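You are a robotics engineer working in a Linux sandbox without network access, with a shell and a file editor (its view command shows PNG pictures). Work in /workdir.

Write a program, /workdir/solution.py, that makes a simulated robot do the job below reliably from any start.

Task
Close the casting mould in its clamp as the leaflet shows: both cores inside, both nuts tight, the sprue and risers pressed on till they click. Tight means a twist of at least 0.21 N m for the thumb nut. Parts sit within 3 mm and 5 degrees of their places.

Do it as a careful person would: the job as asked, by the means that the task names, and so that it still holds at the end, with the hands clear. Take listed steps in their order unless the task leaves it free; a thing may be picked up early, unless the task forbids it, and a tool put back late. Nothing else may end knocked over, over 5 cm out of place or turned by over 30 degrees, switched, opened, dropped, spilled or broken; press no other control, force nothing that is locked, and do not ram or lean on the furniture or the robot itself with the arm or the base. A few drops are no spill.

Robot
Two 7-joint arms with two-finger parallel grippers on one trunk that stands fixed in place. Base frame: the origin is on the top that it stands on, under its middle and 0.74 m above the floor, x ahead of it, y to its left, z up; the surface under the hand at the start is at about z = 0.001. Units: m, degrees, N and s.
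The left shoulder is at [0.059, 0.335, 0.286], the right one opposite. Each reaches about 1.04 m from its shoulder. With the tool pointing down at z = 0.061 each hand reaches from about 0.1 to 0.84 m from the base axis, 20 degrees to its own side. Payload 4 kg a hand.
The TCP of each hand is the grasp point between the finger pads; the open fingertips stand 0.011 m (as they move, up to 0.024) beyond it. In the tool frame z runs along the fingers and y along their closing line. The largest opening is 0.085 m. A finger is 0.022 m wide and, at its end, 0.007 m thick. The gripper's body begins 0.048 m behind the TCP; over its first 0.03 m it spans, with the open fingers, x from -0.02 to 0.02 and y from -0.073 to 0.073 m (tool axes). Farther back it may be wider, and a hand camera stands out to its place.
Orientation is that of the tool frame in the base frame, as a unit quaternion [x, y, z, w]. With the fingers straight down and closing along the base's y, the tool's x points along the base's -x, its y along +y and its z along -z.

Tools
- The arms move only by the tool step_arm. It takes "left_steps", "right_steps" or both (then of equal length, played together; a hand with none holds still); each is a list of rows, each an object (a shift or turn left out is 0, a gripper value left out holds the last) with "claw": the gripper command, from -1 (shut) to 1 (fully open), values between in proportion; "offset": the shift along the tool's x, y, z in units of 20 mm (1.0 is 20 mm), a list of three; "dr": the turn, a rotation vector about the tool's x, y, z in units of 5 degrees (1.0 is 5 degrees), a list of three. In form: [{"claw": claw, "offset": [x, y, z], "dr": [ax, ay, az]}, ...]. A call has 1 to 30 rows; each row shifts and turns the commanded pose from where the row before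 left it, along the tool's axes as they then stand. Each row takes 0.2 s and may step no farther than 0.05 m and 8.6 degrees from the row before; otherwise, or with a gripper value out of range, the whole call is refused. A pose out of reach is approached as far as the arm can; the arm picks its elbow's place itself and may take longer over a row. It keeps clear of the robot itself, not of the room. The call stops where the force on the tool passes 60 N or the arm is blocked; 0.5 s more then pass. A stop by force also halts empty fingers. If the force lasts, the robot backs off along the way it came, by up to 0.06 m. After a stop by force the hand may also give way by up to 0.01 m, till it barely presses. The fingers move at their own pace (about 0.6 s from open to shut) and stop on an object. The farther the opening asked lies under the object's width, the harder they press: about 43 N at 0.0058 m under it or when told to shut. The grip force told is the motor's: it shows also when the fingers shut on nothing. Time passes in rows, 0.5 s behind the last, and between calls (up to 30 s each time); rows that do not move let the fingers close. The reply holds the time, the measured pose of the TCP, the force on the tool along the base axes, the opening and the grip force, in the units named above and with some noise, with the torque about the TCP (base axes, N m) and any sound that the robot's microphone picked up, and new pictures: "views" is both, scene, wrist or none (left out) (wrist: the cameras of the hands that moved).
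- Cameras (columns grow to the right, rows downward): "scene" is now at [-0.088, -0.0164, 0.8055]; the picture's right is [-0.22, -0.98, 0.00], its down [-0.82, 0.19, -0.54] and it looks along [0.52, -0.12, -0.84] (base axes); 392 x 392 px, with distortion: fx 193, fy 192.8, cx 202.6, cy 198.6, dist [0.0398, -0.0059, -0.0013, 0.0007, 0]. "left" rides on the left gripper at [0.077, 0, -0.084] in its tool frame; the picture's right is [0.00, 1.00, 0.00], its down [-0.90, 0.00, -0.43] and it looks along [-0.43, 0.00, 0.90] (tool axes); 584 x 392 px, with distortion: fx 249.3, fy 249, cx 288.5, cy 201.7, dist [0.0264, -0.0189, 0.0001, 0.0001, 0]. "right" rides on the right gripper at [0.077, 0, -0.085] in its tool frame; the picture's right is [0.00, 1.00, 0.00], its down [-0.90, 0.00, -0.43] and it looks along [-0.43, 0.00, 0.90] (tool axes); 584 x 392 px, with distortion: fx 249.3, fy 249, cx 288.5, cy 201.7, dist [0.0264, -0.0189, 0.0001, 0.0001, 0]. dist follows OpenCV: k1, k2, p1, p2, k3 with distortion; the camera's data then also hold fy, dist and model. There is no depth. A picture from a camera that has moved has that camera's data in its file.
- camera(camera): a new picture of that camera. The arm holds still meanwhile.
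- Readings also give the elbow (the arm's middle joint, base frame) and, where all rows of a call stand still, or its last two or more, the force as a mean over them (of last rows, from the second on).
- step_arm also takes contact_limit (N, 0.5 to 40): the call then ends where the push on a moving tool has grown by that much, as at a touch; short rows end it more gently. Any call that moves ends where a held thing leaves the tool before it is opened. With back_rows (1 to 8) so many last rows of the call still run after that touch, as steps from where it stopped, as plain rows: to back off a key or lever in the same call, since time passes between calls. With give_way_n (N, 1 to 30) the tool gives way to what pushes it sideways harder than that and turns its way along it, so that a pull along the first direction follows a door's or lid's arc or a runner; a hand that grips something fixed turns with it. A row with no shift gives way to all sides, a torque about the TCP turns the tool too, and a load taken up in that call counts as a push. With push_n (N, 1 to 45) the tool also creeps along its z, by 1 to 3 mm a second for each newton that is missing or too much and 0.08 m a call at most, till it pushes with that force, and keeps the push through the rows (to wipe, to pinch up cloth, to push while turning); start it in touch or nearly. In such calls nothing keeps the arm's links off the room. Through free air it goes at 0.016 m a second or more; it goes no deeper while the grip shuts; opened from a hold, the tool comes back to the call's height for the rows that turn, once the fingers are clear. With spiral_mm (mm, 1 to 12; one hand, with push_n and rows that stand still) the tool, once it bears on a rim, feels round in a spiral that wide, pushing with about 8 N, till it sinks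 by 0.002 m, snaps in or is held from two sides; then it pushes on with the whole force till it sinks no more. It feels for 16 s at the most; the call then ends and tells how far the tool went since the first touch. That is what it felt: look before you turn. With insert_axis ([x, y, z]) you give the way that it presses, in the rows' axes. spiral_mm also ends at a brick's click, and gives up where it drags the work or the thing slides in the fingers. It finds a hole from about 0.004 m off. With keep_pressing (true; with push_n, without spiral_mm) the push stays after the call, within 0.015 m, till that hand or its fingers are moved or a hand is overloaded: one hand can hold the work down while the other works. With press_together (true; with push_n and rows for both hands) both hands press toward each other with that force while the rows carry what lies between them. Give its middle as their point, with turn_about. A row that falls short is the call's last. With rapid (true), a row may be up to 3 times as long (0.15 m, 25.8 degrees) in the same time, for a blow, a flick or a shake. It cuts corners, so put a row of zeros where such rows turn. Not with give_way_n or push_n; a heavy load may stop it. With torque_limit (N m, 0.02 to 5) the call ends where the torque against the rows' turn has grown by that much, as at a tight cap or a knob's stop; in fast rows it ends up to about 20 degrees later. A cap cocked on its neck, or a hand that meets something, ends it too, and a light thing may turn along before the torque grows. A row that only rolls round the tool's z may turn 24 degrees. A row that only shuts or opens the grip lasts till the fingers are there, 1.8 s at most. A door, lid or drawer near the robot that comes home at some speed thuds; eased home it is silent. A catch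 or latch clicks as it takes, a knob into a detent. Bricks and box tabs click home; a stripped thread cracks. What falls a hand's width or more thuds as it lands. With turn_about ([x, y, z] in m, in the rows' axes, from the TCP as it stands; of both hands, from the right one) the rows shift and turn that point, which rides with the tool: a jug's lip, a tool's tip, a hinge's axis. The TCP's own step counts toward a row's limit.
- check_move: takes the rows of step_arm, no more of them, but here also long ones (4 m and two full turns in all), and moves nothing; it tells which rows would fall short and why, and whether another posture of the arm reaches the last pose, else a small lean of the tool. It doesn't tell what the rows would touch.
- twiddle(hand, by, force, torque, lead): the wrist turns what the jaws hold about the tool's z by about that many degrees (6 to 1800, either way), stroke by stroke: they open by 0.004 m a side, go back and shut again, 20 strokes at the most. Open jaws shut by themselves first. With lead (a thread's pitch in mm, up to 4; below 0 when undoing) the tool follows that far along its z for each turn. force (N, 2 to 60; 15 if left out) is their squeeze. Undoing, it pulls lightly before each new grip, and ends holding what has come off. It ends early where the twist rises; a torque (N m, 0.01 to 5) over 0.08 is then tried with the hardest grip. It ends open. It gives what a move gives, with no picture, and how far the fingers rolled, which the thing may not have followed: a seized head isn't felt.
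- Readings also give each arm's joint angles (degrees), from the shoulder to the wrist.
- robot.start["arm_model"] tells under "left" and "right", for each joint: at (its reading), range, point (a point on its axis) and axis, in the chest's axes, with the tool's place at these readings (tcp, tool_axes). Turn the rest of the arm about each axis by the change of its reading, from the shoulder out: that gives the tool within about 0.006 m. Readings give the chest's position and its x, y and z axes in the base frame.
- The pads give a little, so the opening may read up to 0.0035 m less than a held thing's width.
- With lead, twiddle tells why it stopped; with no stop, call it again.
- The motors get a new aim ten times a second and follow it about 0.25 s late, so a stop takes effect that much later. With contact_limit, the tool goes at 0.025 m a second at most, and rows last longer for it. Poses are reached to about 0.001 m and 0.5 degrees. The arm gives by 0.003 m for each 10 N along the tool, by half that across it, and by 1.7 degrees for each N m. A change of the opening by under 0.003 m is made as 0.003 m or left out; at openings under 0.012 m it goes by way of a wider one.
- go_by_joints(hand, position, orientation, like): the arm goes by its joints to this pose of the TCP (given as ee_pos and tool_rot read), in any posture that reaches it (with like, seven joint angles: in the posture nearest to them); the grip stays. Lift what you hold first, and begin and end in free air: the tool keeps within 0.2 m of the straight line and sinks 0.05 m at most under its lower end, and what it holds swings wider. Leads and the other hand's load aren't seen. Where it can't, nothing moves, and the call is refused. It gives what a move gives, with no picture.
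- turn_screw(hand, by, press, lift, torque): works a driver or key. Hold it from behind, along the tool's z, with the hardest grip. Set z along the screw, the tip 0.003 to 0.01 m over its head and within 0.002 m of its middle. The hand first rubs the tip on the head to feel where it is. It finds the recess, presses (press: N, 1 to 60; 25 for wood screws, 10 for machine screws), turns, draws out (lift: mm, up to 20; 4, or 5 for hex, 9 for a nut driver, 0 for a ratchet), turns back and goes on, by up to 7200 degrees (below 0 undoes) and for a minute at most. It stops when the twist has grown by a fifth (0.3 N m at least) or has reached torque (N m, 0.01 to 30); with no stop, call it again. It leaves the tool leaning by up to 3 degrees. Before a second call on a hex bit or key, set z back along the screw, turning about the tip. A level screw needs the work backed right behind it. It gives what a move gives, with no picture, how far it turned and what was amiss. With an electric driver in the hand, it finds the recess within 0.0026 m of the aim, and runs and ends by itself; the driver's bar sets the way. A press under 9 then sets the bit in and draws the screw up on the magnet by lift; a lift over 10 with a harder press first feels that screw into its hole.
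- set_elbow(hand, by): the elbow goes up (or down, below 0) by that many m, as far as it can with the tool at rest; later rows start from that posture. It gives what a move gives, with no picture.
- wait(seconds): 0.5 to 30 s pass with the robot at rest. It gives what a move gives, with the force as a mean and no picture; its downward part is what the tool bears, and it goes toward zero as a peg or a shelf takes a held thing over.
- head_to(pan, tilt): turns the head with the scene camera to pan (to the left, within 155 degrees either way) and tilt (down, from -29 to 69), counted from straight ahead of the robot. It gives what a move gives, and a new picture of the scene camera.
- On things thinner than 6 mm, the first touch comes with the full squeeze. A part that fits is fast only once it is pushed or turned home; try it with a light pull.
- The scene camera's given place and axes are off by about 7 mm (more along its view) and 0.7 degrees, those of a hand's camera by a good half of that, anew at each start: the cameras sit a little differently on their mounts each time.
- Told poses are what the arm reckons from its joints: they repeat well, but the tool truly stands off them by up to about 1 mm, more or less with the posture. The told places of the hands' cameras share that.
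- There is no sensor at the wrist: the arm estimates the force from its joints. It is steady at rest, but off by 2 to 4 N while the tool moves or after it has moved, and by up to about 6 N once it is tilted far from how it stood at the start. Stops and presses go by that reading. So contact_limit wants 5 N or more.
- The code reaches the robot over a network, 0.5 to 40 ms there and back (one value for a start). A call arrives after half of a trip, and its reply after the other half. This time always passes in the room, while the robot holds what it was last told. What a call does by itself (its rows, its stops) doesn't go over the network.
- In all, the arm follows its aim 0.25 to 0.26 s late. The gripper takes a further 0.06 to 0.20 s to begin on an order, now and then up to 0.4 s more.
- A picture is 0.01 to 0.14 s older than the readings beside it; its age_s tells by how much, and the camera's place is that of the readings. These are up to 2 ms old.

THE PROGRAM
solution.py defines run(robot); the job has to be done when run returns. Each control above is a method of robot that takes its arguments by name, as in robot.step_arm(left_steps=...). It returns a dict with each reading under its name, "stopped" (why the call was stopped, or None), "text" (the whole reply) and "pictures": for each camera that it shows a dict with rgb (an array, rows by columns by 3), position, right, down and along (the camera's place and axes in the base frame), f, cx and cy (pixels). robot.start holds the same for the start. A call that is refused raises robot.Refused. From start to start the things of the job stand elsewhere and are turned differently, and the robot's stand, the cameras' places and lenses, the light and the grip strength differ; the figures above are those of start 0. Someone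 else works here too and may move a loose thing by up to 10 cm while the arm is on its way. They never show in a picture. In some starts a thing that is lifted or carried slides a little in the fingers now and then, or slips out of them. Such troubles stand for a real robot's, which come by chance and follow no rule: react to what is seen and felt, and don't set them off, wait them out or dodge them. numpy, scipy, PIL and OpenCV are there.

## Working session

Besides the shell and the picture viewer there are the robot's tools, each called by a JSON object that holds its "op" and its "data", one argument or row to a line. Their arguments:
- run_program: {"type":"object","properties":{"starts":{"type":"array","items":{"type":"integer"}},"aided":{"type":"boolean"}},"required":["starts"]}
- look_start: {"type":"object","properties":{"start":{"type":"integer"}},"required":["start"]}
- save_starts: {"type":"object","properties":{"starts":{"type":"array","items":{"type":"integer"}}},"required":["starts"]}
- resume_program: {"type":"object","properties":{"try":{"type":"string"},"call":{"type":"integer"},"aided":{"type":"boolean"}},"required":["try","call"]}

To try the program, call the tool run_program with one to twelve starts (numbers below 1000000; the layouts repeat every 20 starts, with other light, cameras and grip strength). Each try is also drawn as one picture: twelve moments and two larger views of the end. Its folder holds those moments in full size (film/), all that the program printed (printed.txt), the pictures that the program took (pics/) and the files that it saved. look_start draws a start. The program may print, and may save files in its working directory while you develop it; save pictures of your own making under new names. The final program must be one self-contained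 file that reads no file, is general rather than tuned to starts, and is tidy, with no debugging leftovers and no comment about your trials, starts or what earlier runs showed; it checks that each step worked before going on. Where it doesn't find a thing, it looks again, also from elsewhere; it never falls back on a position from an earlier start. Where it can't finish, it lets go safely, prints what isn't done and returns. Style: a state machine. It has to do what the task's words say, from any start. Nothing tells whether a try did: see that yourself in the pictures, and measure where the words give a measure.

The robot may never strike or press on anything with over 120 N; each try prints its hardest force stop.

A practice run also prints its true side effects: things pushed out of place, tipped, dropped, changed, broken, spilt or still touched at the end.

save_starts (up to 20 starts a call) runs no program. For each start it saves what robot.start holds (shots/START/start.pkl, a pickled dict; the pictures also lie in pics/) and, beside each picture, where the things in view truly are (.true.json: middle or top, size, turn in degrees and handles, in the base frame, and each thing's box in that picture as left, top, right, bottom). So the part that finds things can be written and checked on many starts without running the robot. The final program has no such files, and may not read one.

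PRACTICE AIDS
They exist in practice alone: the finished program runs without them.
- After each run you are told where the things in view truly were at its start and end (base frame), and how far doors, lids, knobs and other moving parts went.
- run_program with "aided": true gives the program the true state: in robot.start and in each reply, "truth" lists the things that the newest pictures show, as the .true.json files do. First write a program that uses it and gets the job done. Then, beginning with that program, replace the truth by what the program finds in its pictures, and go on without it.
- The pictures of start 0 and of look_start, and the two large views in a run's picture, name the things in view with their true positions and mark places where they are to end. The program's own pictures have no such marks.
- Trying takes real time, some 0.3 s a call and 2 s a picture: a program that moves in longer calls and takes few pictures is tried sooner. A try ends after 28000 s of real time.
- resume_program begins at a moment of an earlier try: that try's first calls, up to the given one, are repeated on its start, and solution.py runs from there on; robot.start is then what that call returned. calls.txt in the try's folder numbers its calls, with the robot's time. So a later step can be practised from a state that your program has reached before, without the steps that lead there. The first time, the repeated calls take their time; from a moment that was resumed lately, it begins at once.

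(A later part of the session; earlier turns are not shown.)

```bash
cd /workdir; echo == 12; awk '$1>108 && $1<332' runs/024_start12/log.txt | grep -v "^ *[0-9.]* [a-z_]* [lr] [a-z ]*$" | cut -c1-230; grep SHORT runs/024_start12/log.txt | tail -1 | cut -c1-600
```

```text
== 12
 109.7     target core 1.00 [424.2 122.8 2.2] y41.1 l0.0 cpu 0.3 v017 TRUE-est [-0.17  1.19  0.32] tilt 0
 109.7     plan r cost 9 op 27 tw 170>219 tilt 0 seat cpu 0.1
 112.8     fit1 core 0.83/0.88 [424.1 123.1 2.3] y41.9 l0.0 moved [-0.04  0.32  0.11] v018 TRUE-est [-0.13  0.88  0.21] tilt 0
 112.8     fit2 core 0.94/1.00 [424.1 122.9 2.1] y42.1 l0.0 moved [-0.04 -0.22 -0.17] v018 TRUE-est [-0.09  1.1   0.37] tilt 0
 112.8     fit2 core 0.94/1.00 [424.0 122.7 2.3] y42.3 l0.9 moved [-0.06 -0.27 -0.03] v018 TRUE-est [-0.08  1.15  0.24] tilt 0
 117.0       {'contact_limit': 9} [423.9 123.1 39.6] y-138.1 l179.8 F [0.2, 1.1, 0.1] T [-0.01, 0.21, 0.25] op 0.0272 0.1  
 118.1     held [ 0.19  0.16 37.68] change [0.32 0.16 0.01] [-0. -0.  0.] v019 TRUE-est [-0.13  0.65  0.38] tilt 0
 122.6       {} [338.2 6.1 79.2] y-90.2 l179.6 F [0.0, 0.7, 0.3] T [0.12, 0.04, 0.1] op 0.0 31.5  stopped in row 15 (right hand): the held thing left the tool
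 122.6     SHORT [423.4 123.0 54.8] y-138.1 l179.8 [  0.58  51.39 170.55] -> ['[423.4 123.0 119.7] y-138.1 l179.8', '[337.7 6.7 119.7] y-90.3 l180.0', '[337.7 6.7 79.7] y-90.3 l180.0'] [  0.44  50.8  218.92] at [338.2 6.1 79.2] y-
 122.6 !! carry: the right arm fell short of its goal (stopped in row 15 (right hand): the held thing left the tool; the commanded pose is now the measured one)
 129.2     loose upper 0.93 (288 154) l0, sprue 0.90 (427 -140) l90, thumb 0.90 (384 -222) l0, thumb 0.81 (182 -138) l0, clamp 0.81 (243 -76) l0, riser 0.77 (312 -171) l94, core 0.76 (380 138) l0, riser 0.72 (261 56) l94, core 0.5
 140.4     target core 1.00 [379.0 136.1 2.0] y40.2 l0.1 cpu 0.4 v021 TRUE-est [-0.02  0.87  0.47] tilt 0
 140.4     plan r cost 59 op 27 tw 164>219 tilt 0 seat cpu 0.2
 143.3     fit1 core 0.93/0.93 [379.1 136.2 2.0] y41.6 l0.1 moved [ 0.07  0.07 -0.02] v022 TRUE-est [-0.09  0.8   0.49] tilt 0
 143.3     fit2 core 0.97/0.97 [379.0 136.1 1.9] y41.7 l0.1 moved [-0.06 -0.13 -0.16] v022 TRUE-est [-0.03  0.93  0.65] tilt 0
 143.3     fit2 core 0.97/0.97 [378.9 135.9 2.1] y41.8 l1.1 moved [-0.06 -0.15  0.11] v022 TRUE-est [-0.03  0.94  0.38] tilt 0
 146.2       {'contact_limit': 9} [379.4 136.6 40.0] y-138.2 l179.7 F [0.5, 1.2, -0.2] T [-0.15, 0.34, 0.18] op 0.0268 0.1  
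 147.3     held [-0.55  0.17 38.25] change [0.24 0.17 0.01] [-0.   -0.01  0.  ] v023 TRUE-est [-0.29  0.85  0.66] tilt 0
 152.0     slide [-1.43  0.17 38.  ] change [-0.88 -0.   -0.25] [ 0.   -2.54 -0.  ] v024 TRUE-est [-0.7   1.78  0.02] tilt 2
 152.0     fit1 lower 0.88/1.00 [338.2 -5.8 12.0] y89.6 l0.0 moved [ 0.4  -0.7  -0.01] v024 TRUE-est [-0.19  0.82  0.01] tilt 0
 158.8       {'contact_limit': 6} [338.2 10.3 73.0] y-90.2 l176.6 F [0.3, 2.4, 2.6] T [0.08, 0.23, 0.19] op 0.0128 43.0  stopped in row 3 (right hand): the force on the tool changed by as much as was asked
 159.9       {'push_n': 10} [338.6 10.8 72.0] y-90.3 l176.6 F [-1.2, 0.6, 11.2] T [0.04, 0.14, 0.12] op 0.0128 42.6  
 159.9     slide [-1.43  0.17 37.98] change [-0.    0.   -0.03] [-0.  0.  0.] v025 TRUE-est [-1.05  3.55  1.49] tilt 13
 169.9       {'push_n': 10, 'spiral_mm': 3} [338.9 20.2 72.8] y-89.9 l176.2 F [-1.0, 3.8, 7.1] T [0.0, 0.19, 0.16] op 0.0128 43.2  the right tool went since the first touch: [0.0003, 0.0093, 0.001]
 169.9     slide [-2.07  0.08 55.47] change [-0.64 -0.08 17.49] [ 0.   -0.04 -0.  ] v026 TRUE-est [ -1.43 -17.61   6.18] tilt 51
 169.9 !! slide core [-0.6 -0.1 17.5] v026
 169.9     over seat -6.68
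 172.4     fit1 core 0.59/0.70 [337.9 6.4 24.4] y90.2 l0.1 moved [ 0.08 -0.48  0.41] v027 TRUE-est [ 0.07 -2.4   0.09] tilt 49
 187.6     loose upper 0.95 (288 154) l0, thumb 0.92 (383 -222) l0, sprue 0.91 (426 -140) l90, riser 0.84 (261 55) l94, clamp 0.83 (242 -77) l0, thumb 0.82 (181 -138) l0, riser 0.74 (311 -173) l94, core 0.50 (203 281) l0, core 0.3
 200.0 !! examine: no core where one was expected
 226.5     loose upper 1.00 (289 154) l0, thumb 0.91 (384 -222) l0, riser 0.91 (312 -171) l94, sprue 0.90 (426 -142) l90, clamp 0.87 (243 -76) l0, thumb 0.83 (182 -139) l0, riser 0.82 (261 55) l94, core 0.40 (339 29) l0, core 0.37
 239.4     fit1 core 0.44/0.63 [366.2 -21.0 24.5] y-91.5 l90.0 moved [-2.28  1.51 -0.05] v034 TRUE-est [-27.95  36.45  11.54] tilt 49
 239.4     fit1 core 0.00/0.00 [204.5 304.0 2.1] y80.1 l0.0 moved [0. 0. 0.] v034 TRUE-est [ 134.54 -277.01   34.43] tilt 0
 239.4     fit1 core 0.83/0.86 [337.5 -6.5 42.4] y87.7 l90.0 moved [-0.75  2.19 -0.12] v034 TRUE-est [ 0.01 -0.98 -6.38] tilt 49
 239.4     fit1 core 0.00/0.00 [200.3 340.8 8.5] y-92.5 l90.0 moved [0. 0. 0.] v034 TRUE-est [ 139.23 -302.29   39.48] tilt 0
 239.4     target core 0.81 [338.7 26.3 35.9] y0.4 l0.0 cpu 1.3 v034 TRUE-est [0.27 0.72 0.55] tilt 0
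 239.4     plan r cost 130 op 27 tw 218>196 tilt 0 [426.9 15.4 2.0] y-30.0 l0.0 cpu 0.5
 243.7     fit1 core 0.68/0.83 [339.2 26.4 36.0] y0.9 l0.0 moved [0.48 0.14 0.01] v035 TRUE-est [-0.21  0.58  0.54] tilt 0
 243.7     fit2 core 0.72/0.86 [338.9 26.4 36.0] y0.0 l0.0 moved [-0.35 -0.05  0.02] v035 TRUE-est [0.14 0.62 0.51] tilt 0
 243.7     fit2 core 0.74/0.89 [338.5 26.3 35.9] y-0.2 l2.0 moved [-0.33 -0.09 -0.08] v035 TRUE-est [0.12 0.67 0.62] tilt 0
 248.3       {'contact_limit': 9} [338.5 26.0 63.5] y-90.2 l180.0 F [0.3, 1.5, 0.9] T [-0.16, 0.02, 0.3] op 0.0268 0.1  
 249.4     held [-0.11 -0.01 27.5 ] change [-0.44 -0.   -0.01] [ 0.  0. -0.] v036 TRUE-est [-0.52  1.07  0.5 ] tilt 0
 253.1     slide [-0.11 -0.01 27.45] change [-0.   -0.   -0.05] [ 0. -0. -0.] v037 TRUE-est [ 0.36  1.65 -0.35] tilt 0
 256.2       {'contact_limit': 7} [427.1 15.7 29.7] y-119.8 l179.7 F [0.5, 1.3, 1.5] T [-0.03, 0.08, 0.27] op 0.0128 42.8  
 260.3     fit1 core 0.12/0.25 [367.5 -24.2 24.6] y-91.2 l90.0 moved [-1.02 -1.77  0.07] v038 TRUE-est [-30.2   39.73  11.42] tilt 47
 260.3     target core 1.00 [427.0 15.8 2.1] y59.9 l0.0 cpu 0.3 v038 TRUE-est [-0.03  1.23  0.4 ] tilt 0
 260.3     plan r cost 39 op 27 tw 196>221 tilt 0 seat cpu 0.1
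 263.2     fit1 core 1.00/1.00 [427.2 15.8 2.1] y59.8 l0.0 moved [ 0.15 -0.01  0.05] v039 TRUE-est [-0.18  1.25  0.35] tilt 0
 263.2     fit2 core 1.00/1.00 [427.1 15.8 2.2] y59.9 l0.0 moved [-0.07  0.01  0.1 ] v039 TRUE-est [-0.11  1.24  0.25] tilt 0
 263.2     fit2 core 1.00/1.00 [427.0 15.7 2.4] y59.8 l0.4 moved [-0.07  0.02  0.28] v039 TRUE-est [-0.1   1.22  0.07] tilt 0
 264.8       {'contact_limit': 9} [425.8 13.3 39.8] y-120.2 l179.6 F [0.1, 0.8, 1.6] T [0.16, 0.07, 0.18] op 0.0272 0.1  
 265.7     held [ 2.88  0.17 37.75] change [0.11 0.17 0.01] [-0.   -0.01  0.01] v040 TRUE-est [-0.25  1.19  0.26] tilt 0
 269.4     slide [ 2.87  0.17 37.51] change [-0.01 -0.   -0.24] [ 0.   -0.01 -0.  ] v041 TRUE-est [-0.82  1.62  0.1 ] tilt 1
 269.4     fit1 lower 0.92/1.00 [338.2 -6.0 12.0] y89.6 l0.0 moved [ 0.43 -0.91  0.01] v041 TRUE-est [-0.22  1.03 -0.01] tilt 0
 275.6       {'contact_limit': 6} [337.8 -20.7 61.9] y-90.6 l179.7 F [-0.8, 1.2, 1.9] T [-0.16, 0.07, 0.3] op 0.0132 42.8  stopped in row 8 (right hand): the force on the tool changed by as much as was asked
 275.6     over seat 0.41
 277.9     fit1 core 0.94/1.00 [337.9 -17.1 24.3] y90.0 l0.1 moved [0.22 0.02 0.28] v042 TRUE-est [0.05 1.1  0.22] tilt 0
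 282.8     loose upper 0.95 (288 153) l0, thumb 0.91 (383 -223) l0, sprue 0.89 (426 -141) l90, thumb 0.84 (181 -139) l0, clamp 0.78 (243 -76) l0, riser 0.74 (261 55) l94, riser 0.68 (311 -172) l94 cpu 5.6 v043
 291.9     target upper 1.00 [288.0 152.1 2.7] y18.9 l0.1 cpu 0.7 v044 TRUE-est [ 0.    0.86 -0.94] tilt 0
 291.9     plan r cost 26 op 64 tw 134>220 tilt 0 seat cpu 0.1
 295.4     fit1 upper 0.97/0.97 [287.6 152.1 2.2] y18.7 l0.1 moved [-0.37 -0.02 -0.45] v045 TRUE-est [ 0.37  0.88 -0.49] tilt 0
 295.4     fit2 upper 0.98/0.98 [287.9 152.2 2.5] y18.8 l0.1 moved [0.27 0.05 0.29] v045 TRUE-est [ 0.11  0.84 -0.78] tilt 0
 295.4     fit2 upper 0.97/0.98 [288.1 152.3 2.7] y18.8 l0.6 moved [0.36 0.12 0.44] v045 TRUE-est [ 0.01  0.76 -0.93] tilt 0
 297.2       {'contact_limit': 9} [287.8 152.4 34.6] y-161.2 l179.7 F [-0.3, 1.4, 0.8] T [-0.06, 0.05, 0.1] op 0.064 0.2  
 298.8     held [-0.22  0.26 32.71] change [-0.23  0.26  0.14] [0.01 0.15 0.02] v046 TRUE-est [ 0.43  0.7  -0.64] tilt 0
 303.9     slide [-0.2   0.26 32.74] change [0.02 0.   0.03] [ 0.    0.05 -0.  ] v047 TRUE-est [-0.68  2.07 -0.21] tilt 0
 303.9     fit1 lower 0.00/0.00 [338.1 -6.0 12.0] y89.7 l0.0 moved [ 0.29 -0.89  0.01] v047 TRUE-est [-0.08  1.01 -0.01] tilt 0
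 310.8       {'contact_limit': 6} [337.1 -6.1 74.6] y-90.3 l179.8 F [0.1, 1.0, 2.1] T [-0.11, -0.01, 0.19] op 0.0476 41.7  stopped in row 5 (right hand): the force on the tool changed by as much as was asked
 311.9       {'push_n': 10} [337.5 -6.6 73.8] y-90.3 l179.8 F [-0.9, -1.2, 9.2] T [-0.14, 0.01, 0.23] op 0.048 42.2  
 311.9     slide [-0.2   0.25 32.78] change [-0.   -0.    0.05] [0.   0.04 0.  ] v048 TRUE-est [-0.77  1.88 -0.27] tilt 0
 328.8       {'push_n': 10, 'spiral_mm': 3} [339.4 -8.7 70.5] y-91.3 l179.4 F [2.2, 1.8, 6.6] T [-0.29, 0.02, 0.0] op 0.05 42.9  the right tool went since the first touch: [0.0015, -0.0018, -0.0031]
 328.8     slide [-0.19  0.26 32.42] change [ 0.01  0.01 -0.36] [0.   0.05 0.  ] v049 TRUE-est [-0.88  1.93 -0.33] tilt 0
 328.8 !! insert: the upper mould half did not go into its seat
 708.6     SHORT [339.9 -9.5 79.9] y-89.8 l179.3 [  0.43  49.17 220.99] -> ['[339.9 -9.5 136.8] y-89.8 l179.3', '[284.8 152.0 136.8] y-161.9 l179.7', '[284.8 152.0 58.6] y-161.9 l179.7'] [  0.54  65.26 132.88] at [285.3 149.5 53.3] y-162.1 l179.4 [60.9, 46.5, -6.7, 86.7, 6.8, 47.8, -52.1] [0.213, -0.0658, 0.5761] ["right joints allow a turn about the tool's z of: [170.0, -270.0]"]
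```

```bash
cd /workdir; cat dev/show.py dev/lib.py; python3 dev/show.py runs/024_start13/v00[0-5]*.pkl -c 3 -s 480 -F -n
```

```text
import pickle,sys,glob
sys.path.insert(0,'/workdir/dev')
exec(''.join(open(f'/workdir/dev/{f}.py').read() for f in ('s10_geom','s20_parts','s30_view')))
from mont import mont
PARTS={p.name:p for p in (CLAMP,LOWER,CORE,UPPER,BAR,NUT,SPRUE,RISER)}
def loadv(f):
    d=pickle.load(open(f,'rb')); t=d['camera']
    v=View(dict(rgb=d['rgb'],f=d['focal'][0],fy=d['focal'][1],cx=d['centre'][0],cy=d['centre'][1],dist=d['dist'],right=t[:3,0],down=t[:3,1],along=t[:3,2],position=t[:3,3]),d['tool'],d.get('opening',0.05))
    v.camera=d['camera']; v.items=d['items']; v.name=f.split('/')[-1][:-4]; return v
def overlay(v,items,size=380,pad=14,full=False,marks=True):
    P=[]
    for n,pose in items:
        sh=PARTS[n].shape; P.append(v.project(apply(pose,sh.samples[sh.seen_from(apply(inv(pose),v.eye)),:3])))
    if full or not P: x0,y0,x1,y1=0,0,*v.rgb.shape[1::-1]
    else:
        x0,y0=np.maximum(P[0].min(0)-pad,0).astype(int);x1,y1=(P[0].max(0)+pad).astype(int)
    im=v.rgb[y0:y1,x0:x1,::-1]
    if im.size==0: return np.zeros((size,size,3),np.uint8)
    s=size/max(im.shape[:2]); im=cv2.resize(im,None,fx=s,fy=s,interpolation=cv2.INTER_CUBIC)
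    if marks:
      for i,px in enumerate(P):
        for p in px[::1 if s>2 else 2]: cv2.circle(im,tuple(np.round(((p-[x0,y0]+.5)*s-.5)*16).astype(int)),10,(255,255,0) if i==0 else (0,255,0),-1,cv2.LINE_AA,4)
    im=cv2.rotate(im,cv2.ROTATE_180); cv2.putText(im,getattr(v,'name',''),(3,14),0,0.45,(0,255,255),1); return im
if __name__=='__main__':
    import argparse
    a=argparse.ArgumentParser();a.add_argument('f',nargs='+');a.add_argument('-o',default='/workdir/a.png');a.add_argument('-c',type=int,default=4);a.add_argument('-s',type=int,default=340);a.add_argument('-p',type=int,default=20);a.add_argument('-F',action='store_true');a.add_argument('-n',action='store_true')
    a=a.parse_args(); vs=[loadv(f) for f in a.f]
    mont([overlay(v,v.items,a.s,a.p,a.F,not a.n) for v in vs],a.o,a.c,rot=False)
import sys,glob,time,pickle
sys.path.insert(0,'/workdir/dev')
exec(''.join(open(f).read() for f in sorted(glob.glob('/workdir/dev/s[0-9]*.py'))))
import show
show.View=View
from mont import mont
np.set_printoptions(precision=2,suppress=True,linewidth=200)
P={p.name:p for p in (CLAMP,LOWER,CORE,UPPER,BAR,NUT,SPRUE,RISER)}
TN={'lower mould half':LOWER,'window core':CORE,'upper mould half':UPPER,'clamp bar':BAR,'thumb nut':NUT,'vent riser':RISER,'pouring sprue':SPRUE}
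def lv(pat):
    f=glob.glob('/workdir/runs/'+pat+'*')[0]; v=show.loadv(f); d=pickle.load(open(f,'rb'))
    v.built=[Thing(P[n],p) for n,p in d['built']]; v.truth=d['truth']; v.opening=d['opening']; return v
def ps(t): return '%s %.2f/%.2f %s y%.0f l%.1f'%(t.part.name[:5],t.score,t.support,t.middle*1e3,heading(t.pose),lean(t.pose))
```

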